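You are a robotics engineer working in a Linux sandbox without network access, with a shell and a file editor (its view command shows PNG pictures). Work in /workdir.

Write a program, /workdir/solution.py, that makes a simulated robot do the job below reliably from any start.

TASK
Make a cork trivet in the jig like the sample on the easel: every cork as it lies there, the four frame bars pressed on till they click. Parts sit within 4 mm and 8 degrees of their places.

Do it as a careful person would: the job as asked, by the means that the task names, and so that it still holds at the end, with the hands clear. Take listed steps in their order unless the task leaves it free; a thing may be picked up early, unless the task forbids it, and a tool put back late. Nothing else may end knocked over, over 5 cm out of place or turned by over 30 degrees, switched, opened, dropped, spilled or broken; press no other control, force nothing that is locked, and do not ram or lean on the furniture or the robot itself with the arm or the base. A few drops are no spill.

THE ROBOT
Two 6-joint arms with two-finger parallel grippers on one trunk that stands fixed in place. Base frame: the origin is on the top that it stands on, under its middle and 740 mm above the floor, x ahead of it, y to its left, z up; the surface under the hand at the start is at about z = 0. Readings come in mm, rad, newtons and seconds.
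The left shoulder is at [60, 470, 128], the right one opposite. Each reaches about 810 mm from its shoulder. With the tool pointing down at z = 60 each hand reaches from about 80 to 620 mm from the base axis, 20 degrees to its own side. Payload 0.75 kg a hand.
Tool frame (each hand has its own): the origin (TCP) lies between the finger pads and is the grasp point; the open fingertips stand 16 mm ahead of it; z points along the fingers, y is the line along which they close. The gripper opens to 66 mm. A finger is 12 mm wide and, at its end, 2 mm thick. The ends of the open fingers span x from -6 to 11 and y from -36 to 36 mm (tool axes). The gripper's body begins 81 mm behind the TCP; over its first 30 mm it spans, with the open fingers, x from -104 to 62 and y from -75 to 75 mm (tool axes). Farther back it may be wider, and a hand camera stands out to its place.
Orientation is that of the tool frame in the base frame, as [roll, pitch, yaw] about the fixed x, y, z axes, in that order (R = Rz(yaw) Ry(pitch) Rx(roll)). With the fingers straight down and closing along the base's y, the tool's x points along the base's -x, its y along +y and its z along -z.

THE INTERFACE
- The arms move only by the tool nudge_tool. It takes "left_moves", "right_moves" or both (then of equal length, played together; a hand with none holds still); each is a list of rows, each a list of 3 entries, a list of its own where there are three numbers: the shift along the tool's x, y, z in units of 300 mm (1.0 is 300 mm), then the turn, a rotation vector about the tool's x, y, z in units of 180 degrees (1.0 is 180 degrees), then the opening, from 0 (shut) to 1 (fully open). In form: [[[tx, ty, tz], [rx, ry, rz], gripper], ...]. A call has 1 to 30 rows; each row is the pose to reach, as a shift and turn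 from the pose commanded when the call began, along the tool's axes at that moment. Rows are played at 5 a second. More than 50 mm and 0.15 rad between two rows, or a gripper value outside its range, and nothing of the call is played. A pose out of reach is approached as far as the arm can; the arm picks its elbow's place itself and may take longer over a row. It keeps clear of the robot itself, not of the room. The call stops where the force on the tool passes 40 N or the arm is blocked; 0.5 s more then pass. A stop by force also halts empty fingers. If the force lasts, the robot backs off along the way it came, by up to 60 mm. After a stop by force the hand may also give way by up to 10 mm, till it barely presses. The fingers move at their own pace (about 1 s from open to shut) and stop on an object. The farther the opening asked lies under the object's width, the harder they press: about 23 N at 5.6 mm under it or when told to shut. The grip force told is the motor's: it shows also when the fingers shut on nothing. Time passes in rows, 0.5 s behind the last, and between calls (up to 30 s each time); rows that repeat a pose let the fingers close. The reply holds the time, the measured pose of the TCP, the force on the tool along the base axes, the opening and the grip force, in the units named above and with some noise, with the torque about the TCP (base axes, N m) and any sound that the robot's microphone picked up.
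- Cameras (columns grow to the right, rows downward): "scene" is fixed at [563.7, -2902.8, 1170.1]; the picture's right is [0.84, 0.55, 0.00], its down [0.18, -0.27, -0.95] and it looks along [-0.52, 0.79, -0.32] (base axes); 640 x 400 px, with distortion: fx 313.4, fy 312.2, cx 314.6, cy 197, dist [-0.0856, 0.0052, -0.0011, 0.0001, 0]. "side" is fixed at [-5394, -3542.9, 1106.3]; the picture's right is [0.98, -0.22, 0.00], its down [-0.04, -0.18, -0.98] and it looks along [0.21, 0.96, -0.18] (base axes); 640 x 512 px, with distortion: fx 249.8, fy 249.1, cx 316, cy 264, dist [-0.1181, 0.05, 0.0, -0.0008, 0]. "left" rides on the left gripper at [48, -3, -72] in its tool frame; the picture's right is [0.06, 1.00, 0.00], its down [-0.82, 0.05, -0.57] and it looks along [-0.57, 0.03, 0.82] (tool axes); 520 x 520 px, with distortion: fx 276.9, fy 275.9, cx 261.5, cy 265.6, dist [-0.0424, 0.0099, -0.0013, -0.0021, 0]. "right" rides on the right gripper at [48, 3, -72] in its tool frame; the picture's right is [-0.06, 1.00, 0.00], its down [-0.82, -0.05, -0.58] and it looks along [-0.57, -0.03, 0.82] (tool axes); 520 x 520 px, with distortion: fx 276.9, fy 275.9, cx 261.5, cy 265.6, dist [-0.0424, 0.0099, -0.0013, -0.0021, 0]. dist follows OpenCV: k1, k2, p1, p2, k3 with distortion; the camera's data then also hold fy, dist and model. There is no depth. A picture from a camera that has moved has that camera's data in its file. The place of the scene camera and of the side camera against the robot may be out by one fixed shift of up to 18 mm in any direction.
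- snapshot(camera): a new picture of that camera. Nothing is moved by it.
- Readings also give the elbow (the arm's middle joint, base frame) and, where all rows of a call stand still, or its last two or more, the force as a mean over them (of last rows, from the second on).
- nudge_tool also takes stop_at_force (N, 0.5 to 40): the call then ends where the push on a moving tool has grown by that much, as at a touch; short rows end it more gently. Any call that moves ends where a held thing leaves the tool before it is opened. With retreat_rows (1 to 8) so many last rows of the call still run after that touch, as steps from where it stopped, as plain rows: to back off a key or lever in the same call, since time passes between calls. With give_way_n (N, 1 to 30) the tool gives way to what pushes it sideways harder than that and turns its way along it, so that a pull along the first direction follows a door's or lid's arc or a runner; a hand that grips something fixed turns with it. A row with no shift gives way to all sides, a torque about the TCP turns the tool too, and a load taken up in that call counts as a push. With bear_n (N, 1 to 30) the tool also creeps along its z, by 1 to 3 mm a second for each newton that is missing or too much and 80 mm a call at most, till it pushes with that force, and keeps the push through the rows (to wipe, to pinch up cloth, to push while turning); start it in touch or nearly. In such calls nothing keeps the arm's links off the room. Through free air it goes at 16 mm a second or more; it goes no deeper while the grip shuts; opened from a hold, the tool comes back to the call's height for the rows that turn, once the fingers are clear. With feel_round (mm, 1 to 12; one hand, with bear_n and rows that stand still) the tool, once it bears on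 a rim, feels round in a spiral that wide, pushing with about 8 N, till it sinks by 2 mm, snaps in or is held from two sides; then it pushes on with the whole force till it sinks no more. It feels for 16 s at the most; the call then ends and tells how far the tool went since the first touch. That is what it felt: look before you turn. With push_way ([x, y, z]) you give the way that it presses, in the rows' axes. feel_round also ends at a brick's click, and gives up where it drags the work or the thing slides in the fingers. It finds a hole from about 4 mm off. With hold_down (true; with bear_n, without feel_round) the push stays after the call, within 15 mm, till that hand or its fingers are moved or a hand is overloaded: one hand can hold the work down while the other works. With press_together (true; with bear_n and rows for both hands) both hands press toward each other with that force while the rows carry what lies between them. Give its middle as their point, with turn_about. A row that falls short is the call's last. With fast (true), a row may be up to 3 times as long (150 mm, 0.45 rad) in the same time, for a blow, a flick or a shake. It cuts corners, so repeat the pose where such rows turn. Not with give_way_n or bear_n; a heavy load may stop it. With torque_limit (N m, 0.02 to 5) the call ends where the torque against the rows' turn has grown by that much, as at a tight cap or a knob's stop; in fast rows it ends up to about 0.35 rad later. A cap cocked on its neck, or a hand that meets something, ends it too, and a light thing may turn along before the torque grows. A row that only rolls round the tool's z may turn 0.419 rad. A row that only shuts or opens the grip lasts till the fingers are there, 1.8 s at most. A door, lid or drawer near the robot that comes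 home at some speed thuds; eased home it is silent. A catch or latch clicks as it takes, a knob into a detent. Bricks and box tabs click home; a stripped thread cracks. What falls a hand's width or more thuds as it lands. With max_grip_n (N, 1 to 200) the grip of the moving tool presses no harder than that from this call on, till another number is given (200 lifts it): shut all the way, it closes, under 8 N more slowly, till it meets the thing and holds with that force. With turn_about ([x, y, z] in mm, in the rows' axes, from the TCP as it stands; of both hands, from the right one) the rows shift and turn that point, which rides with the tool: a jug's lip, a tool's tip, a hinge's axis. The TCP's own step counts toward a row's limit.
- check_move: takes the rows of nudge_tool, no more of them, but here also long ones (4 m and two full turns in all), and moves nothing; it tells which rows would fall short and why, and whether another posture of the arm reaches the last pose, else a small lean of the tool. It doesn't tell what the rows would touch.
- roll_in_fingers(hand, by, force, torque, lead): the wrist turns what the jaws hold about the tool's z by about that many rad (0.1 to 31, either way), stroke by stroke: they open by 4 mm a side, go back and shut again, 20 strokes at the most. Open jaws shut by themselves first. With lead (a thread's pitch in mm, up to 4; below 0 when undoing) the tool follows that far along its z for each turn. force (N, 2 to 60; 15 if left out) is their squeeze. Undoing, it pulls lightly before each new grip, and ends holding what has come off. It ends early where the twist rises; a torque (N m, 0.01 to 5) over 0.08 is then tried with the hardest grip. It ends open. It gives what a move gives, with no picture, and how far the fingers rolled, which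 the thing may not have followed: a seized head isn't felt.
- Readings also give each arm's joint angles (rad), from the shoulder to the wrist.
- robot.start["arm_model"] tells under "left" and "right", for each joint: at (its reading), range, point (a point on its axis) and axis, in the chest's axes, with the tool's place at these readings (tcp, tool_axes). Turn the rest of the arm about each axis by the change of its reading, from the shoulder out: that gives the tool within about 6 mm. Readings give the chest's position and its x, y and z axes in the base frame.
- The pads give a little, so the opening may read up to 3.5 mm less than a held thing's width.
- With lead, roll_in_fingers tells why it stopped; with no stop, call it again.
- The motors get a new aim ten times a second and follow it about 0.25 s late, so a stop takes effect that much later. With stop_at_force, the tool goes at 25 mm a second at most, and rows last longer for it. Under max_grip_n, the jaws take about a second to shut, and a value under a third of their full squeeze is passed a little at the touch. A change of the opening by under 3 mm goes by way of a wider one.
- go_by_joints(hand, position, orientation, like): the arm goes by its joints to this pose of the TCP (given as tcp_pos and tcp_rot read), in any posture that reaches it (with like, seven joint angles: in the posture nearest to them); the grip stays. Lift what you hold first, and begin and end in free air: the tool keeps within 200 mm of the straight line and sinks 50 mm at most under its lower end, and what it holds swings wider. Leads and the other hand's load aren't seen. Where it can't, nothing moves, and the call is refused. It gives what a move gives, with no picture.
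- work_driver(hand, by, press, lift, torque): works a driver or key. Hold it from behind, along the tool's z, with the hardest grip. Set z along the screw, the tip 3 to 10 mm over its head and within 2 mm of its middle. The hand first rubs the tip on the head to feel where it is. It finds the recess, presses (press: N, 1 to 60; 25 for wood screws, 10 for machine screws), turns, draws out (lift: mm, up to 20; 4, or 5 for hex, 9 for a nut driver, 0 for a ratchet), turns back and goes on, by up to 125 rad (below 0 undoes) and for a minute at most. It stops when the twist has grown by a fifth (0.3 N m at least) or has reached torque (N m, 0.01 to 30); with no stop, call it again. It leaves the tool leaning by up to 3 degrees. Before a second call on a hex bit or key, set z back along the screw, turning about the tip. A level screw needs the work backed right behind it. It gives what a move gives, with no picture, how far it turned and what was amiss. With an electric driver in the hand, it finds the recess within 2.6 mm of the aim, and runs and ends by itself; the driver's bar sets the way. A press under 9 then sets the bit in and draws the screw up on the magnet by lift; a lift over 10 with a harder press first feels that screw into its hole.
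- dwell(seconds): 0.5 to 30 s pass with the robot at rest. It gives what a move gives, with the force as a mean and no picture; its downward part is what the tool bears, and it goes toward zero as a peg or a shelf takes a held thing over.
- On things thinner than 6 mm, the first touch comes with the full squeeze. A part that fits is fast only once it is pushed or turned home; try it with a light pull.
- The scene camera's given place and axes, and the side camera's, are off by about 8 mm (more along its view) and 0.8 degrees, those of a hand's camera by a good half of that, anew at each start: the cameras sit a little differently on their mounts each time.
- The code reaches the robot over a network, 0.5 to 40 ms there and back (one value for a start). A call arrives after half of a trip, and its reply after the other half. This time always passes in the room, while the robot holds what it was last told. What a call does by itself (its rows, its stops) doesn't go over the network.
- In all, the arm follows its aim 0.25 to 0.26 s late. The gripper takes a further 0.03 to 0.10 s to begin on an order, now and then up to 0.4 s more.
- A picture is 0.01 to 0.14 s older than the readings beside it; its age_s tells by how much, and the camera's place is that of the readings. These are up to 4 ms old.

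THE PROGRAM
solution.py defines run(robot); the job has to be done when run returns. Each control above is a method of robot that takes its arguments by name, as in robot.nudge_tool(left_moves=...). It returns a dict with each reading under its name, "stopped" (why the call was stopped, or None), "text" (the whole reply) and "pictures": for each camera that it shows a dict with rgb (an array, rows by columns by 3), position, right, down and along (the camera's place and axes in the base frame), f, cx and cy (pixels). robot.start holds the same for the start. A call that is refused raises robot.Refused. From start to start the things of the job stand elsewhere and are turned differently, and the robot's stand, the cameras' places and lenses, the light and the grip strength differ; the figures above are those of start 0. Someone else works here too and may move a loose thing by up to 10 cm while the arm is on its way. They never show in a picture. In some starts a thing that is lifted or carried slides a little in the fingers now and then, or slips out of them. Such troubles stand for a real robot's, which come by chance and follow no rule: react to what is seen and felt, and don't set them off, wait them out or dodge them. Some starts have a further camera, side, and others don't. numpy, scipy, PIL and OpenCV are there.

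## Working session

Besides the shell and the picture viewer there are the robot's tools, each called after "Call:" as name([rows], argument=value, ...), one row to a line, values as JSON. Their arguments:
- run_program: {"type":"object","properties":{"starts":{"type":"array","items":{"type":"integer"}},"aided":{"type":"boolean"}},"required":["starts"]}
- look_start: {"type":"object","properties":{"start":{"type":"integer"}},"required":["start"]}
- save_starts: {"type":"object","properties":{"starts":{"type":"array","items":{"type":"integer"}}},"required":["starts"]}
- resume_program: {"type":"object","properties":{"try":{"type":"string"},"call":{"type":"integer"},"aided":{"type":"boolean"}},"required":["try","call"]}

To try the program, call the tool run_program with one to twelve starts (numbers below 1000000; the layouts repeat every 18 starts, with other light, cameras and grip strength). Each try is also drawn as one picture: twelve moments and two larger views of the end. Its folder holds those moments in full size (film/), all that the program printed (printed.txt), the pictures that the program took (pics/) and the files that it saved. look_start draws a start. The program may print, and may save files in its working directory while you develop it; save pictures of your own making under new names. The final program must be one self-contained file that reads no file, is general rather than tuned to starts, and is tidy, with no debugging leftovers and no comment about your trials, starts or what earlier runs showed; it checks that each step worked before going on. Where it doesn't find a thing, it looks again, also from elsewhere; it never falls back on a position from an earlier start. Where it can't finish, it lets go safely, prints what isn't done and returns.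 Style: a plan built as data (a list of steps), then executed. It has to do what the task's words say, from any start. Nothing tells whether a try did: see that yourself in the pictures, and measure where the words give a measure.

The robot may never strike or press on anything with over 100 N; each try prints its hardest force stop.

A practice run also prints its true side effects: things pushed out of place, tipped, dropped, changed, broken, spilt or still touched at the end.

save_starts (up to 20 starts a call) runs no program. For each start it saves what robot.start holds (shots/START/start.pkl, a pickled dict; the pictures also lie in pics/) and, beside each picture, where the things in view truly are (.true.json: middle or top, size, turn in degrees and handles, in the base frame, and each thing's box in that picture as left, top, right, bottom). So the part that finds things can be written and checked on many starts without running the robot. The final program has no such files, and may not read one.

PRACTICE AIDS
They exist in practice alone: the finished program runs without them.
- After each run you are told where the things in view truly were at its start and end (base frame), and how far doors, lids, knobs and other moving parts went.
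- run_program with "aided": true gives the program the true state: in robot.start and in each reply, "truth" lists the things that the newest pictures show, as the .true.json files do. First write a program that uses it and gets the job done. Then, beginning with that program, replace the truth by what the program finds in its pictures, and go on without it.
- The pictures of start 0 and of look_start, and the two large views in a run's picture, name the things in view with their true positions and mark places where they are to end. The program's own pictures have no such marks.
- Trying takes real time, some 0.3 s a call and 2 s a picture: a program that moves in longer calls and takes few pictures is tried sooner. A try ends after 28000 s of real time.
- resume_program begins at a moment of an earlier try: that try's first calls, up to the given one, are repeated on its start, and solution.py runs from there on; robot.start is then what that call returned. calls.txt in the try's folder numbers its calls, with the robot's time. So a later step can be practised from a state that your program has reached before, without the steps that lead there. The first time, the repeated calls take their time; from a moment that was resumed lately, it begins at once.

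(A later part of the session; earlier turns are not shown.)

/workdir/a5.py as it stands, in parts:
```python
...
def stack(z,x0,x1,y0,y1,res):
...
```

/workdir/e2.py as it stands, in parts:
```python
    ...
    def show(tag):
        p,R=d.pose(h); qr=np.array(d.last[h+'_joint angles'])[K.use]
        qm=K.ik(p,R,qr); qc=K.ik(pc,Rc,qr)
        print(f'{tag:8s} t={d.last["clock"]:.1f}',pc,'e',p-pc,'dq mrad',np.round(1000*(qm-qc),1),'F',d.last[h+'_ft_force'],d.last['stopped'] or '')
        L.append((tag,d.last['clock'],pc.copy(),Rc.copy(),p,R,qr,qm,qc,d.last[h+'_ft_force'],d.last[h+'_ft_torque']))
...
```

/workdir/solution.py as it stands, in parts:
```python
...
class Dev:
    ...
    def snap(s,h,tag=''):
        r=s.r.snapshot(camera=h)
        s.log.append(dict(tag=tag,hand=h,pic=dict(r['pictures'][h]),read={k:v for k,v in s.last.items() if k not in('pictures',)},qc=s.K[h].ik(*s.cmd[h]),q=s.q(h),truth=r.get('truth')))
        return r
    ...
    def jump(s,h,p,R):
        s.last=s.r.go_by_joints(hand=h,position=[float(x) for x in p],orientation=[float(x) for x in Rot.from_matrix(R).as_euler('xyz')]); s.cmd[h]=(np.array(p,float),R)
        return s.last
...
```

```bash
mkdir -p /workdir/src; cd /workdir
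cat > src/p1_geometry.py <<'E'
"""Make a cork trivet in the jig like the sample on the easel.

Each arm first calibrates itself by looking at the board and at its own fingers. The hand
cameras then find the parts and read the sample, a plan is drawn up as a list of steps, and
each step is carried out and checked by sight. Lengths are in mm and angles in rad; poses
are 4 x 4 matrices.
"""
import itertools
from dataclasses import dataclass, field

import cv2
import numpy as np
from scipy.optimize import least_squares, minimize
from scipy.spatial.transform import Rotation


class Trouble(Exception):
    """Something did not go as it should."""


# ---------------------------------------------------------------------------- geometry

def shift(x=0.0, y=0.0, z=0.0):
    pose = np.eye(4)
    pose[:3, 3] = x, y, z
    return pose


def turn(x=0.0, y=0.0, z=0.0):
    pose = np.eye(4)
    pose[:3, :3] = cv2.Rodrigues(np.array([x, y, z], float))[0]
    return pose


def planar(x, y, yaw, z=0.0):
    return shift(x, y, z) @ turn(z=yaw)


def from_twist(v):
    return shift(*v[:3]) @ turn(*v[3:])


def to_twist(pose):
    return np.r_[pose[:3, 3], Rotation.from_matrix(pose[:3, :3]).as_rotvec()]


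def inverse(pose):
    result = np.eye(4)
    result[:3, :3] = pose[:3, :3].T
    result[:3, 3] = -pose[:3, :3].T @ pose[:3, 3]
    return result


def apply(pose, points):
    return np.asarray(points, float) @ pose[:3, :3].T + pose[:3, 3]


def yaw_of(pose):
    return np.arctan2(pose[1, 0], pose[0, 0])


def wrap(angle, period=2 * np.pi):
    return (angle + period / 2) % period - period / 2


def norm(v, axis=-1):
    return np.linalg.norm(v, axis=axis)


def unit(v):
    v = np.asarray(v, float)
    return v / np.maximum(norm(v), 1e-9)[..., None]


def grid(*axes):
    return np.stack(np.meshgrid(*axes, indexing="ij"), -1).astype(float)


E
cat > src/p2_arm.py <<'E'
# ---------------------------------------------------------------------------- the arms

UPPER_ARM, ELBOW_BEND, FOREARM, HAND = 305.9, 0.1974, 300.0, 199.3
JOINT_LOW = np.array([-2.9, -1.7, 0.68, -1.4, 0.25, -2.95])   # the elbow keeps off full stretch
JOINT_HIGH = np.array([2.9, 1.17, 2.9, 1.4, 2.14, 2.95])
FULL_OPENING = 66.0
TIPS = shift(3.4, 0, 16)                # the point between the fingertips, in the tool frame
DOWN = turn(y=np.pi)                    # fingers down, closing along y
CAMERA_MOUNT = {
    "left": shift(47.5, -3, -71.5) @ turn(-0.4901, -0.4613, 1.4603),
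    "right": shift(47.5, 3, -71.7) @ turn(-0.4693, -0.4978, 1.5750),
}
# Expected size of an arm's errors: six joint zeros, the sag of three joints, the camera mount.
ERROR_SIZE = np.r_[0.04, 0.03, 0.03, 0.07, 0.05, 0.08, [0.004] * 3, [4.0] * 3, [0.008] * 3]


class Arm:
    """One arm: its geometry, its errors as calibrated, and the friction in its joints.

    Joint angles q are as the motors read them. Poses are the true ones, of the fingertips.
    """

    def __init__(self, robot, side):
        self.robot, self.side = robot, side
        self.shoulder = np.add(robot.start["chest position"],
                               robot.start["arm_model"][side]["point"][1])
        self.outward = np.sign(self.shoulder[1])
        self.errors = np.zeros(len(ERROR_SIZE))
        self.reading = robot.start
        self.grip = 1.0
        self.load = None
        # To move, a joint needs its command to lead it by band[0] +- band[1].
        self.band = np.array([[0, -20, -3, 0, -2, 0], [2.5, 18, 5, 2, 3, 3]]).T / 1000
        self.band_spread = np.einsum("j,ab->jab", np.array([2, 6, 4, 3, 3, 3]) ** 2 / 1e6, np.eye(2))
        self.command = self.forward(self.q + self.band[:, 0])
        self.in_step = False

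    def forward(self, q):
        """The tool frame at these joint angles."""
        return (shift(*self.shoulder) @ turn(z=q[0]) @ turn(y=q[1] + ELBOW_BEND)
                @ shift(z=UPPER_ARM) @ turn(y=q[2] - ELBOW_BEND) @ shift(z=FOREARM)
                @ turn(z=q[3]) @ turn(y=q[4]) @ turn(z=q[5]) @ shift(z=HAND))

    @staticmethod
    def bend(reach, height):
        """Shoulder and elbow angles that put the wrist there."""
        cosine = (reach ** 2 + height ** 2 - UPPER_ARM ** 2 - FOREARM ** 2) / (2 * UPPER_ARM * FOREARM)
        elbow = np.arccos(np.clip(cosine, -1, 1))
        inner = np.arctan2(FOREARM * np.sin(elbow), UPPER_ARM + FOREARM * np.cos(elbow))
        return np.arctan2(reach, height) - inner - ELBOW_BEND, elbow + ELBOW_BEND

    def backward(self, tool):
        """The joint angles for this tool frame."""
        wrist = tool[:3, 3] - HAND * tool[:3, 2] - self.shoulder
        waist = np.arctan2(wrist[1], wrist[0])
        shoulder, elbow = self.bend(norm(wrist[:2]), wrist[2])
        m = (turn(z=waist) @ turn(y=shoulder + elbow)).T[:3, :3] @ tool[:3, :3]
        return np.array([waist, shoulder, elbow, np.arctan2(m[1, 2], m[0, 2]),
                         np.arccos(np.clip(m[2, 2], -1, 1)), np.arctan2(m[2, 1], -m[2, 0])])

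    @staticmethod
    def joint_error(q, errors):
        upper, fore, hand = np.sin([q[1] + ELBOW_BEND, q[1] + q[2], q[1] + q[2] + q[4]])
        sag = errors[6:9] * [2 * upper + fore, fore + 0.3 * hand, hand]
        return errors[:6] + [0, sag[0], sag[1], 0, sag[2], 0]

    def mount(self, errors=None):
        errors = self.errors if errors is None else errors
        return CAMERA_MOUNT[self.side] @ from_twist(errors[9:])

    def camera_at(self, q, errors=None):
        errors = self.errors if errors is None else errors
        return self.forward(q + self.joint_error(q, errors)) @ self.mount(errors)

    def pose_at(self, q):
        return self.forward(q + self.joint_error(q, self.errors)) @ TIPS

    def joints_for(self, pose):
        true = self.backward(pose @ inverse(TIPS))
        return true - self.joint_error(true - self.errors[:6], self.errors)

    def reaches(self, pose, margin=0.0):
        q = self.joints_for(pose)
        return bool(np.all(q > JOINT_LOW + margin) and np.all(q < JOINT_HIGH - margin))

    @property
    def q(self):
        tool = shift(*self.reading[self.side + "_tcp_pos"])
        tool[:3, :3] = Rotation.from_euler("xyz", self.reading[self.side + "_tcp_rot"]).as_matrix()
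        return self.backward(tool)

    @property
    def pose(self):
        return self.pose_at(self.q)

    @property
    def opening(self):
        return self.reading[self.side + "_opening"]

    def send(self, commands, **options):
        """Plays commanded tool frames; returns why the arm stopped short, if it did."""
        rows, last = [], self.command
        for command in commands:
            step = to_twist(inverse(last) @ command)
            count = int(max(norm(step[:3]) / 48, norm(step[3:]) / 0.145)) + 1
            rows += [last @ from_twist(step * (k + 1) / count) for k in range(count)]
            last = command
        while rows:
            steps = np.array([to_twist(inverse(self.command) @ row) for row in rows[:30]])
            count = int(np.argmax(np.r_[norm(steps[:, 3:]) > 2.9, True]))
            moves = [[(s[:3] / 300).tolist(), (s[3:] / np.pi).tolist(), float(self.grip)]
                     for s in steps[:count]]
            self.reading = self.robot.nudge_tool(**{self.side + "_moves": moves}, **options)
            self.command, rows = rows[count - 1], rows[count:]
            if self.reading["stopped"]:
                self.command, self.in_step = self.forward(self.q + self.band[:, 0]), False
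                return self.reading["stopped"]
        return None

    def get_in_step(self):
        """Sets the robot's commanded pose to a known one. Only for free air."""
        if not self.in_step:
            angles = Rotation.from_matrix(self.command[:3, :3]).as_euler("xyz")
            try:
                self.reading = self.robot.go_by_joints(
                    hand=self.side, position=self.command[:3, 3].tolist(),
                    orientation=angles.tolist(), like=self.reading[self.side + "_joint angles"])
                self.in_step = not self.reading["stopped"]
            except self.robot.Refused:
                pass

    def follow(self, path, learn=True, **options):
        """Moves through joint angles, each joint led by as much as its friction needs."""
        start = self.q
        commands, behind, way = [], start, np.zeros(6)
        for q in path:
            moving = np.abs(q - behind) > 0.0008
            way, behind = np.where(moving, np.sign(q - behind), way), np.where(moving, q, behind)
            commands.append(self.forward(q + self.band[:, 0] + way * self.band[:, 1]))
        stopped = self.send(commands, **options)
        if learn and not stopped:
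            self.learn_friction(way, norm(path[-1] - start), len(path))
        return stopped

    def learn_friction(self, way, travel, rows):
        """A Kalman update of each joint's band from the lead at which it came to rest."""
        lead = self.backward(self.command) - self.q
        drift = np.array([1, 4, 2, 2, 2, 2]) ** 2 / 1e6 * (0.02 + min(4 * travel, 2.0))
        noise = np.array([1.5, 3, 4, 1.5, 2.5, 2]) ** 2 / 1e6 * (1 + (10 * travel / rows) ** 2)
        for j in range(6):
            spread = self.band_spread[j] + np.diag([drift[j], drift[j] / 8])
            if way[j]:
                h = np.array([1.0, way[j]])
                gain = spread @ h / (h @ spread @ h + noise[j])
                self.band[j] += gain * np.clip(lead[j] - h @ self.band[j], -0.015, 0.015)
                spread -= np.outer(gain, h @ spread)
            self.band_spread[j] = spread
        self.band[:, 1] = np.clip(self.band[:, 1], 0.0005, [0.006, 0.03, 0.012, 0.006, 0.008, 0.008])

    def line(self, goal, step):
        """Joint angles along the straight way from here to a pose."""
        here = self.pose
        move = to_twist(inverse(here) @ goal)
        count = int(max(norm(move[:3]) / step, norm(move[3:]) / 0.08)) + 1
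        return [self.joints_for(here @ from_twist(move * (k + 1) / count)) for k in range(count)]

    def slide(self, goal, step=8.0, **options):
        stopped = self.follow(self.line(goal, step), **options)
        if stopped:
            raise Trouble(f"the {self.side} arm was stopped: {stopped}")

    def sweep(self, start, end, step=32.0):
        """Joint angles along an arc round the shoulder, with the wrist's height changing evenly."""
        def spread(q):
            reach = UPPER_ARM * np.sin(q[1] + ELBOW_BEND) + FOREARM * np.sin(q[1] + q[2])
            height = UPPER_ARM * np.cos(q[1] + ELBOW_BEND) + FOREARM * np.cos(q[1] + q[2])
            return np.array([q[0], reach, height, q[3], q[1] + q[2] + q[4], q[5]])

        a, b = spread(start), spread(end)
        change = b - a
        far = norm(change * [max(a[1], b[1]), 1, 1, HAND, HAND, 0])
        count = int(max(far / step, (abs(change[5] - change[0]) + norm(change[3:5])) / 0.13)) + 1
        path = []
        for k in range(count):
            waist, reach, height, roll, pitch, spin = a + change * (k + 1) / count
            shoulder, elbow = self.bend(reach, height)
            path.append(np.array([waist, shoulder, elbow, roll, pitch - shoulder - elbow, spin]))
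        return path

    def set_opening(self, opening, **options):
        self.grip = float(np.clip(opening / FULL_OPENING, 0, 1))
        rows = int(abs(opening - self.opening) / 13) + 2
        self.send([self.command] * rows, **options)


E
cat > src/p3_pictures.py <<'E'
# ---------------------------------------------------------------------------- pictures

class Picture:
    """A picture from a hand camera, with the true pose of that camera."""

    def __init__(self, arm):
        data = arm.robot.snapshot(camera=arm.side)["pictures"][arm.side]
        self.arm, self.opening = arm, arm.opening
        self.rgb = cv2.GaussianBlur(data["rgb"].astype(np.float32), (0, 0), 0.5)
        self.focal = np.array([data["f"], data.get("fy", data["f"])])
        self.middle = np.array([data["cx"], data["cy"]])
        self.distortion = np.array(data.get("dist", np.zeros(5)), float)
        read = shift(*data["position"])
        axes = np.array([data["right"], data["down"], data["along"]]).T
        read[:3, :3] = Rotation.from_matrix(axes).as_matrix()
        self.q = arm.backward(read @ inverse(CAMERA_MOUNT[arm.side]))
        self.measured_pose = None

    @property
    def pose(self):
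        return self.arm.camera_at(self.q) if self.measured_pose is None else self.measured_pose

    def pixels(self, points):
        """Where points of the camera's frame show; far outside if they are not before it."""
        depth = np.maximum(points[..., 2], 1e-3)
        x, y = points[..., 0] / depth, points[..., 1] / depth
        k1, k2, p1, p2, k3 = self.distortion
        r2 = np.minimum(x * x + y * y, 3.0)
        scale = 1 + r2 * (k1 + r2 * (k2 + r2 * k3))
        bent = np.stack([x * scale + 2 * p1 * x * y + p2 * (r2 + 2 * x * x),
                         y * scale + 2 * p2 * x * y + p1 * (r2 + 2 * y * y)], -1)
        return np.where(r2[..., None] < 3.0, bent * self.focal + self.middle, -1000.0)

    def project(self, points):
        return self.pixels(apply(inverse(self.pose), points))

    def on_level(self, pixels, z):
        """The points at height z that these pixels show."""
        matrix = np.array([[self.focal[0], 0, self.middle[0]], [0, self.focal[1], self.middle[1]], [0, 0, 1]])
        flat = cv2.undistortPoints(np.reshape(pixels, (-1, 1, 2)).astype(float), matrix, self.distortion)
        pose = self.pose
        rays = np.c_[flat[:, 0], np.ones(len(flat))] @ pose[:3, :3].T
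        return pose[:3, 3] + rays * ((z - pose[2, 3]) / np.minimum(rays[:, 2], -1e-3))[:, None]


def sample(image, pixels, outside=0.0):
    """The image's values at an array of pixels of any shape."""
    flat = np.reshape(pixels, (-1, 2)).astype(np.float32)
    padded = np.resize(flat, (len(flat) // 1024 + 1, 1024, 2))
    values = cv2.remap(image, padded, None, cv2.INTER_LINEAR, borderValue=(outside,) * 4)
    return values.reshape((-1,) + image.shape[2:])[:len(flat)].reshape(pixels.shape[:-1] + image.shape[2:])


def edge(start, end, outward, kind=0, spacing=3.0):
    """Rows of point, tangent, outward direction and kind along a straight edge."""
    start, end = np.array(start, float), np.array(end, float)
    count = max(2, int(norm(end - start) / spacing))
    points = start + (np.arange(count)[:, None] + 0.5) / count * (end - start)
    return np.c_[points, np.tile(np.r_[unit(end - start), outward, kind], (count, 1))]


def moved_edges(pose, edges):
    rotation = pose[:3, :3].T
    return np.c_[apply(pose, edges[:, :3]), edges[:, 3:6] @ rotation, edges[:, 6:9] @ rotation, edges[:, 9]]


@dataclass
class Fit:
    """The pose of a thing in a camera's frame, and how well the picture bears it out."""
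    pose: np.ndarray
    information: np.ndarray
    kinds: np.ndarray
    matched: np.ndarray
    visible: np.ndarray

    def count(self, *kinds):
        return int(self.matched[np.isin(self.kinds, kinds)].sum())


def find_edges(picture, edges, judge, radius):
    """Searches across each model edge (camera frame) for the step in colour that judge likes.

    judge(inside, outside, step, kinds) gives the strength of the step and where it may count.
    """
    points = edges[:, :3]
    centre = picture.pixels(points)
    along = unit(picture.pixels(points + 0.1 * edges[:, 3:6]) - centre)
    across = np.c_[-along[:, 1], along[:, 0]]
    across *= np.sign(np.sum((picture.pixels(points + 0.1 * edges[:, 6:9]) - centre) * across, 1))[:, None]
    offsets = np.arange(-radius - 3.5, radius + 3.6, 0.5)
    profile = sample(picture.rgb, centre[:, None] + across[:, None] * offsets[:, None], np.nan)
    inside, outside = profile[:, 1:-11] + 1, profile[:, 11:-1] + 1
    strength, allowed = judge(inside, outside, profile[:, 8:-4] - profile[:, 4:-8], edges[:, 9:])
    strength = np.nan_to_num(strength)
    before, here, after = strength[:, :-2], strength[:, 1:-1], strength[:, 2:]
    offsets = offsets[7:-7]
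    score = here * allowed[:, 1:-1] * (here >= before) * (here >= after) * (1 - 0.5 * (offsets / radius) ** 2)
    best = np.arange(len(edges)), score.argmax(1)
    fraction = (before - after)[best] / np.minimum((before - 2 * here + after)[best], -1e-6)
    found = centre + across * (offsets[best[1]] + 0.25 * np.clip(fraction, -1, 1))[:, None]
    visible = np.isfinite(profile[:, len(profile[0]) // 2, 0])
    return found, across, (score[best] > 0) & visible, visible


def fit_edges(picture, guess, outline, judge, doubt, radii):
    """Moves a thing from its guessed pose (camera frame) until its outline lies on the picture's.

    outline(eye) gives the edges as seen from a point of the thing's frame; doubt is how far off
    the guess may be, along and about the thing's axes.
    """
    move = np.zeros(6)
    for radius in radii:
        pose = guess @ from_twist(move)
        edges = outline(inverse(pose)[:3, 3])
        found, across, usable, visible = find_edges(picture, moved_edges(pose, edges), judge, radius)

        def misses(v):
            shown = picture.pixels(apply(guess @ from_twist(v), edges[:, :3]))
            return np.sum((shown - found) * across, 1) * usable

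        steps = np.diag([1e-2] * 3 + [1e-4] * 3)
        slopes = np.array([(misses(move + s) - misses(move)) / s.sum() for s in steps]).T
        for scale in max(radius / 6, 0.4) * np.array([2, 1.4, 1, 1, 1]):
            miss = misses(move)
            weight = 1 / (scale ** 2 + miss ** 2) / 4
            information = slopes.T @ (slopes * weight[:, None])
            prior = 1 / np.square(doubt)
            move = move - np.linalg.solve(information + np.diag(prior), slopes.T @ (weight * miss) + prior * move)
    matched = usable & (np.abs(misses(move)) < 1.0)
    return Fit(guess @ from_twist(move), information, edges[:, 9], matched, visible)


E
cat > src/p4_board.py <<'E'
# ---------------------------------------------------------------------------- board and fingers

BOARD_HALF, BOARD_TOP, JIG_HALF, JIG_TOP, JIG_END, PEG_TOP = 78.0, 8.0, 94.4, 6.0, 49.1, 23.0
QUARTERS = [turn(z=k * np.pi / 2) for k in range(4)]


def board_outline():
    """The board's rim (kinds 0 to 3, by side) and the rims of the jig's corners (kind 4)."""
    edges = []
    for side, quarter in enumerate(QUARTERS):
        parts = [edge((BOARD_HALF, -76, BOARD_TOP), (BOARD_HALF, 76, BOARD_TOP), (1, 0, 0), side)]
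        for s in (-1, 1):
            parts += [edge((JIG_HALF, s * 50, JIG_TOP), (JIG_HALF, s * 93.5, JIG_TOP), (1, 0, 0), 4),
                      edge((81, s * JIG_END, JIG_TOP), (93.5, s * JIG_END, JIG_TOP), (0, -s, 0), 4)]
        edges.append(moved_edges(quarter, np.vstack(parts)))
    return np.vstack(edges)


BOARD_OUTLINE = board_outline()


def judge_board(inside, outside, step, kinds):
    red, green, blue = np.moveaxis(inside, -1, 0)
    wood = (blue < 0.95 * red) & (green > 0.72 * red) & (green < 1.08 * red) & (outside[..., 2] > 0.7 * outside[..., 0])
    steel = (blue > 0.72 * red) & (green < 1.3 * red) & (outside[..., 1] / outside[..., 0] > 1.2 * green / red)
    strength = -step[..., 0] / red
    return strength, np.where(kinds < 4, wood, steel) & (outside[..., 1] > 0.25 * green) & (strength > 0.1)


def finger_outline(opening):
    """Three edges of each finger as its own camera sees them, in the tool frame."""
    edges = []
    for s in (-1, 1):
        near, far = apply(TIPS, [[5, s * (0.505 * opening + 1.9), 0], [-5, s * 0.505 * opening, 0]])
        outer, inner = np.array([0.2, s * 0.43, -1]), np.array([-0.36, s * 0.1, -1])
        edges += [edge(near + 2 * outer, near + 26 * outer, (1, 0, 0.5), 0, 1.5),
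                  edge(far + 2 * inner, far + 30 * inner, (0, -s, 0), 1, 1.5),
                  edge(far + [1, 0, 0], far + [9, 0, 0], (0, -s, 0), 2, 0.7)]
    return np.vstack(edges)


def judge_finger(inside, outside, step, kinds):
    strength = step.max(-1) / (inside.max(-1) + 15)
    return strength, (inside.max(-1) < 75) & (strength > 0.5)


def fit_fingers(picture):
    """The tool frame in the camera's frame, from the outline of the open fingers."""
    edges, mount = finger_outline(picture.opening), picture.arm.mount()
    dark = cv2.GaussianBlur((picture.rgb.max(-1) < 55).astype(np.float32), (0, 0), 1.5)
    steps = np.arange(-12, 12.1, 1.5)
    shifts = grid(steps, steps, steps).reshape(-1, 1, 3)
    contrast = 0
    for s in (-1, 1):
        points = edges[::3, :3] + s * 1.5 * unit(edges[::3, 6:9]) + shifts
        contrast = contrast - s * sample(dark, picture.pixels(apply(inverse(mount), points))).mean(1)
    guess = inverse(mount) @ shift(*shifts[contrast.argmax(), 0])
    return fit_edges(picture, guess, lambda eye: edges, judge_finger, [3] * 3 + [0.01] * 3, (5, 3, 2))


def search_board(picture, centre, reach):
    """The board's rough pose: a wooden square with the bare table all round it."""
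    red, green, blue = np.moveaxis(picture.rgb, -1, 0)
    wood = (red > blue + 15) & (green > 0.75 * red) & (green < 1.08 * red) & (green > 70)
    table = (green > 1.3 * red) & (green > 50)
    steps = np.arange(-reach - 110, reach + 110.1, 3.0)
    top_view = sample(wood.astype(np.float32) - table,
                      picture.project(grid(centre[0] + steps, centre[1] + steps, [BOARD_TOP])[:, :, 0]))
    best = -np.inf, None
    for yaw in np.radians(np.arange(-45, 45, 5)):
        local = np.abs(apply(turn(z=-yaw), grid(*[np.arange(-36, 37) * 3.0] * 2, [0])[:, :, 0])[..., :2])
        inner, rim = local.max(-1) < BOARD_HALF, (local.max(-1) < 96) & (local.min(-1) < JIG_END)
        pattern = np.where(inner, 1 / inner.sum(), -1.0 * rim / (rim & ~inner).sum()).astype(np.float32)
        score = cv2.matchTemplate(top_view, pattern, cv2.TM_CCORR)
        i, j = np.unravel_index(score.argmax(), score.shape)
        if score[i, j] > best[0]:
            best = score[i, j], planar(centre[0] + steps[i + 36], centre[1] + steps[j + 36], yaw)
    return best


def whitener(information, extra):
    """Scales a pose's miss to standard deviations, with this much doubt added to the fit's."""
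    spread = np.linalg.inv(information + np.diag([1e-4] * 3 + [1.0] * 3)) + np.diag(np.square(extra))
    return np.linalg.cholesky(np.linalg.inv(spread)).T


class Calibration:
    """Estimates the board's pose and both arms' errors from all sightings so far."""

    def __init__(self, arms):
        self.arms, self.board = arms, None
        self.board_sightings, self.finger_sightings = [], []
        self.covered_sides = set()

    def sightings_by(self, arm):
        return sum(seen[0] is arm for seen in self.board_sightings)

    def see_fingers(self, picture):
        fit = fit_fingers(picture)
        good = fit.count(0) >= 20 and fit.count(1) >= 24 and fit.count(2) >= 12
        if good:
            weights = whitener(fit.information, [0.1] * 3 + [0.002] * 3)
            self.finger_sightings.append((picture.arm, fit.pose, weights))
        return good

    def see_board(self, picture):
        """Measures the picture's pose against the board; tells whether that worked."""
        edges = BOARD_OUTLINE[~np.isin(BOARD_OUTLINE[:, 9], list(self.covered_sides))]
        known = self.sightings_by(picture.arm)
        if known >= 4:
            guess, doubt, radii, needed = self.board, [2, 2, 2, 0.01, 0.01, 0.01], (6, 3, 2), 30
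        else:
            centre, reach = ((300, 0), 250) if self.board is None else (self.board[:2, 3], 90)
            score, guess = search_board(picture, centre, reach)
            if score < 0.9:
                return False
            if self.board is not None:
                guess = guess @ turn(z=np.pi / 2 * np.round(wrap(yaw_of(self.board) - yaw_of(guess)) / (np.pi / 2)))
            doubt, radii, needed = [15, 15, 25, 0.1, 0.1, 0.1], (12, 8, 5, 3, 2), 130
        fit = fit_edges(picture, inverse(picture.pose) @ guess, lambda eye: edges, judge_board, doubt, radii)
        if fit.matched.sum() < needed:
            return False
        if self.board is None:
            self.board = guess
        weights = whitener(fit.information, [0.25] * 3 + [0.002] * 3)
        self.board_sightings.append((picture.arm, picture.q, fit.pose, weights))
        self.update(picture.arm if known >= 4 else None)
        picture.measured_pose = self.board @ inverse(fit.pose)
        return True

    def update(self, only=None):
        """Refits one arm's errors, or both arms' and the board's pose."""
        arms = [only] if only else self.arms
        size = len(ERROR_SIZE)

        def unpack(v):
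            errors = {arm: v[k * size:(k + 1) * size] * ERROR_SIZE for k, arm in enumerate(arms)}
            return errors, self.board if only else planar(v[-3] * 10, v[-2] * 10, v[-1] / 20)

        def misses(v):
            errors, board = unpack(v)
            rows = [v[:size * len(arms)]]
            for arm, q, seen, weights in self.board_sightings:
                if arm in errors:
                    rows.append(weights @ to_twist(inverse(arm.camera_at(q, errors[arm]) @ seen) @ board))
            for arm, seen, weights in self.finger_sightings:
                if arm in errors:
                    rows.append(weights @ to_twist(inverse(arm.mount(errors[arm]) @ seen)))
            return np.concatenate(rows)

        start = np.concatenate([arm.errors / ERROR_SIZE for arm in arms])
        if not only:
            start = np.r_[start, self.board[:2, 3] / 10, yaw_of(self.board) * 20]
        errors, self.board = unpack(least_squares(misses, start, loss="soft_l1", f_scale=3, max_nfev=12).x)
        for arm in arms:
            arm.errors = errors[arm]


E
cat > src/dev.py <<'E'
# ---- development only
import pickle as _pickle, traceback as _tb
class Recorder:
    def __init__(s,robot): s._r=robot; s.start=robot.start; s.Refused=robot.Refused; s.calls=[]; s.notes=[]; s.truth=robot.start.get('truth')
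    def __getattr__(s,name):
        def call(**kw):
            try: r=getattr(s._r,name)(**kw)
            except s.Refused as e: s.calls.append((name,kw,('refused',str(e)))); raise
            keep={k:v for k,v in r.items() if k!='pictures'}
            keep['pictures']={c:{a:(b if a!='rgb' else cv2.imencode('.png',b)[1]) for a,b in p.items()} for c,p in r.get('pictures',{}).items()}
            s.calls.append((name,kw,keep)); s.truth=r.get('truth',s.truth); return r
        return call
    def save(s): _pickle.dump(dict(start={k:v for k,v in s.start.items() if k!='pictures'},calls=s.calls,notes=s.notes),open('rec.pkl','wb'))
def run(robot):
    global REC
    REC=Recorder(robot); np.set_printoptions(precision=2,suppress=True,linewidth=200)
    try: dev_main(REC)
    except Exception: print(_tb.format_exc()[-1500:])
    finally: REC.save()
E
cat > build.py <<'E'
import sys,glob
parts=sorted(glob.glob('/workdir/src/p*.py'))
txt=''.join(open(p).read() for p in parts)
open('/workdir/core.py','w').write(txt)
if len(sys.argv)>1: txt+='\n'+open('/workdir/src/dev.py').read()+'\n'+open(sys.argv[1]).read()
open('/workdir/solution.py','w').write(txt.rstrip()+'\n')
E
python3 build.py
cat > t1.py <<'E'
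# offline check of calibration on the 005 logs
from core import *
import pickle,time
np.set_printoptions(precision=2,suppress=True,linewidth=200)
class Fake:
    def snapshot(s,camera): return {'pictures':{camera:s.pic}}
for s in (8,12):
    rb=Fake(); rb.start=pickle.load(open(f'shots/{s}/start.pkl','rb')); arms={h:Arm(rb,h) for h in ('left','right')}
    cal=Calibration(list(arms.values())); L=pickle.load(open(f'runs/005_start{s}/log.pkl','rb')); pics={}
    for i,e in enumerate(L):
        rb.pic=e['pic']; arms[e['hand']].reading=e['read']; pics[i]=Picture(arms[e['hand']])
    for i in (33,71,1,39): print('fingers',cal.see_fingers(pics[i]))
    first=[2,11,20,4,40,49,58,42]; t=time.time()
    for i in first: print(cal.see_board(pics[i]),end=' ')
    print(cal.board[:2,3],yaw_of(cal.board),time.time()-t)
    for h in arms:
        E=[]
        for i,e in enumerate(L):
            if e['hand']!=h or e['tag']=='grip' or i in first: continue
            pred=pics[i].pose; ok=cal.see_board(pics[i]); tip=inverse(arms[h].mount())@TIPS
            E.append(np.r_[(pics[i].pose@tip-pred@tip)[:3,3],ok])
        E=np.array(E); print(h,'pred err rms',np.sqrt((E**2).mean(0)),'max',np.abs(E).max(0),time.time()-t)
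    cal.update(); print(cal.board[:2,3],np.degrees(yaw_of(cal.board)))
    for h in arms: print(h,arms[h].errors*np.r_[[1000]*9,[1]*3,[1000]*3]); print('   finger miss',[to_twist(inverse(a.mount()@seen))*[1,1,1,1000,1000,1000] for a,seen,w in cal.finger_sightings if a is arms[h]])
    cal.finger_sightings,keep=[],cal.finger_sightings; cal.update()
    for h in arms: print(h,'no fingers',[to_twist(inverse(a.mount()@seen))*[1,1,1,1000,1000,1000] for a,seen,w in keep if a is arms[h]][0])
E
python3 t1.py
```

```text
fingers True
fingers True
fingers True
fingers True
True True True True True True True True [265.83   1.48] 0.014134928843139072 1.80057954788208
left pred err rms [0.62 0.4  0.36 1.  ] max [1.45 0.82 0.73 1.  ] 7.1483190059661865
right pred err rms [0.34 0.32 0.23 1.  ] max [1.04 0.73 0.73 1.  ] 11.920501947402954
[266.6    1.69] 0.42939510253982704
left [-25.11  14.39 -10.85  75.78  17.81 -13.22  -3.18   0.52   4.02  -0.4    2.67  -2.62   1.12  -3.46  -1.03]
   finger miss [array([ 0.03, -0.17, -0.06, -5.47,  0.88, -3.  ]), array([ 0.03, -0.16, -0.05, -5.38,  0.99, -2.84])]
right [ 45.63  28.21 -19.62 -94.57  -5.32  93.76  -3.58  -2.32   4.74  -8.46  -0.13  -8.18  -5.2   -9.62   3.67]
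   finger miss [array([ 0.03, -0.23,  0.01,  1.56,  2.49, -0.33]), array([ 0.01, -0.22,  0.02,  1.01,  2.3 , -0.25])]
left no fingers [ 0.11 -0.21 -0.62 -5.87  0.73 -1.82]
right no fingers [ 0.01 -0.44  0.27  0.66  2.47  5.81]
fingers True
fingers True
fingers True
fingers True
True True True True True True True True [211.97   0.24] 0.01380158860681433 1.6854045391082764
left pred err rms [0.31 0.43 0.2  1.  ] max [0.64 1.1  0.62 1.  ] 6.561044454574585
right pred err rms [0.46 0.53 0.23 1.  ] max [1.3  1.17 0.63 1.  ] 11.49114990234375
[215.22   0.58] 0.4259417756633706
left [ 18.27  -7.34   7.23 -27.87  40.01  85.47   0.41   0.59  -5.     0.98   0.64   4.02   2.13   8.55   0.51]
   finger miss [array([ 0.08, -0.01, -0.13, -1.2 ,  1.56, -0.58]), array([ 0.06, -0.02, -0.05,  0.49,  0.85, -0.25])]
right [ -6.93 -12.18   9.01  33.33  14.75  40.62   2.37  -0.25  -5.62  -0.49  -1.15  -0.83 -11.33   4.96  -0.41]
   finger miss [array([ 0.2 , -0.02, -0.15,  4.86,  5.31,  1.55]), array([ 0.2 , -0.03, -0.16,  4.85,  5.45,  1.57])]
left no fingers [ 0.22  0.02 -0.8  -1.28  1.08 -5.6 ]
right no fingers [ 0.46 -0.15 -1.27  4.5   4.37 -2.04]
```

```bash
cd /workdir && ls -la && ls src runs && cat build.py
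```

```text
total 71796
drwxr-xr-x  8 agent agent     4096 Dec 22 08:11 .
drwxr-xr-x 22 root  root      4096 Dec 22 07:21 ..
-rw-r--r--  1 agent agent     1263 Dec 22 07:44 a1.py
-rw-r--r--  1 agent agent      844 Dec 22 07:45 a2.py
-rw-r--r--  1 agent agent      706 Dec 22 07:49 a3.py
-rw-r--r--  1 agent agent     1141 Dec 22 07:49 a4.py
-rw-r--r--  1 agent agent     1297 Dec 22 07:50 a5.py
-rw-r--r--  1 agent agent     3339 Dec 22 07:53 a6.py
-rw-r--r--  1 agent agent     1789 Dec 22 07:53 a7.py
-rw-r--r--  1 agent agent     4178 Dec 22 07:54 a8.py
-rw-r--r--  1 agent agent      535 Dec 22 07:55 a9.py
-rw-r--r--  1 agent agent      298 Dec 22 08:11 build.py
-rw-r--r--  1 agent agent    25513 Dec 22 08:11 core.py
-rw-r--r--  1 agent agent     3410 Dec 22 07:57 devlib.py
-rw-r--r--  1 agent agent      721 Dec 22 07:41 e1.py
-rw-r--r--  1 agent agent     1445 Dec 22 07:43 e2.py
-rw-r--r--  1 agent agent     1645 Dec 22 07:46 e3.py
-rw-r--r--  1 agent agent      807 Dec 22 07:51 e4.py
-rw-r--r--  1 agent agent      976 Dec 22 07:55 e5.py
-rw-r--r--  1 agent agent     1140 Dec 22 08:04 e6.py
-rw-r--r--  1 agent agent     1239 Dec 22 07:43 kin.py
-rw-r--r--  1 agent agent      672 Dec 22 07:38 montage.py
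drwxr-xr-x  2 agent agent     4096 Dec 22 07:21 pics
-rw-r--r--  1 agent agent   949906 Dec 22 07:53 poses12.pkl
-rw-r--r--  1 agent agent     1128 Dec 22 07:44 poses6.pkl
-rw-r--r--  1 agent agent   932599 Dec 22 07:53 poses8.pkl
drwxr-xr-x 12 agent agent     4096 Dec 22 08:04 runs
drwxr-xr-x 20 agent agent     4096 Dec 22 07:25 shots
-rw-r--r--  1 agent agent    25511 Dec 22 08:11 solution.py
drwxr-xr-x  2 agent agent     4096 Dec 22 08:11 src
drwxr-xr-x  3 agent agent     4096 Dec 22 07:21 start0
-rw-r--r--  1 agent agent     1711 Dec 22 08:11 t1.py
drwxr-xr-x  2 agent agent     4096 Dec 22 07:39 v
-rw-r--r--  1 agent agent 71442463 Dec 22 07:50 views.pkl
-rw-r--r--  1 agent agent     2511 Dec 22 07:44 vis0.py
runs:
002_start6
003_start6
004_start8
005_start12
005_start8
006_start8
007_start8
008_start8
009_start3
010_start3

src:
dev.py
p1_geometry.py
p2_arm.py
p3_pictures.py
p4_board.py
import sys,glob
parts=sorted(glob.glob('/workdir/src/p*.py'))
txt=''.join(open(p).read() for p in parts)
open('/workdir/core.py','w').write(txt)
if len(sys.argv)>1: txt+='\n'+open('/workdir/src/dev.py').read()+'\n'+open(sys.argv[1]).read()
open('/workdir/solution.py','w').write(txt.rstrip()+'\n')
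```

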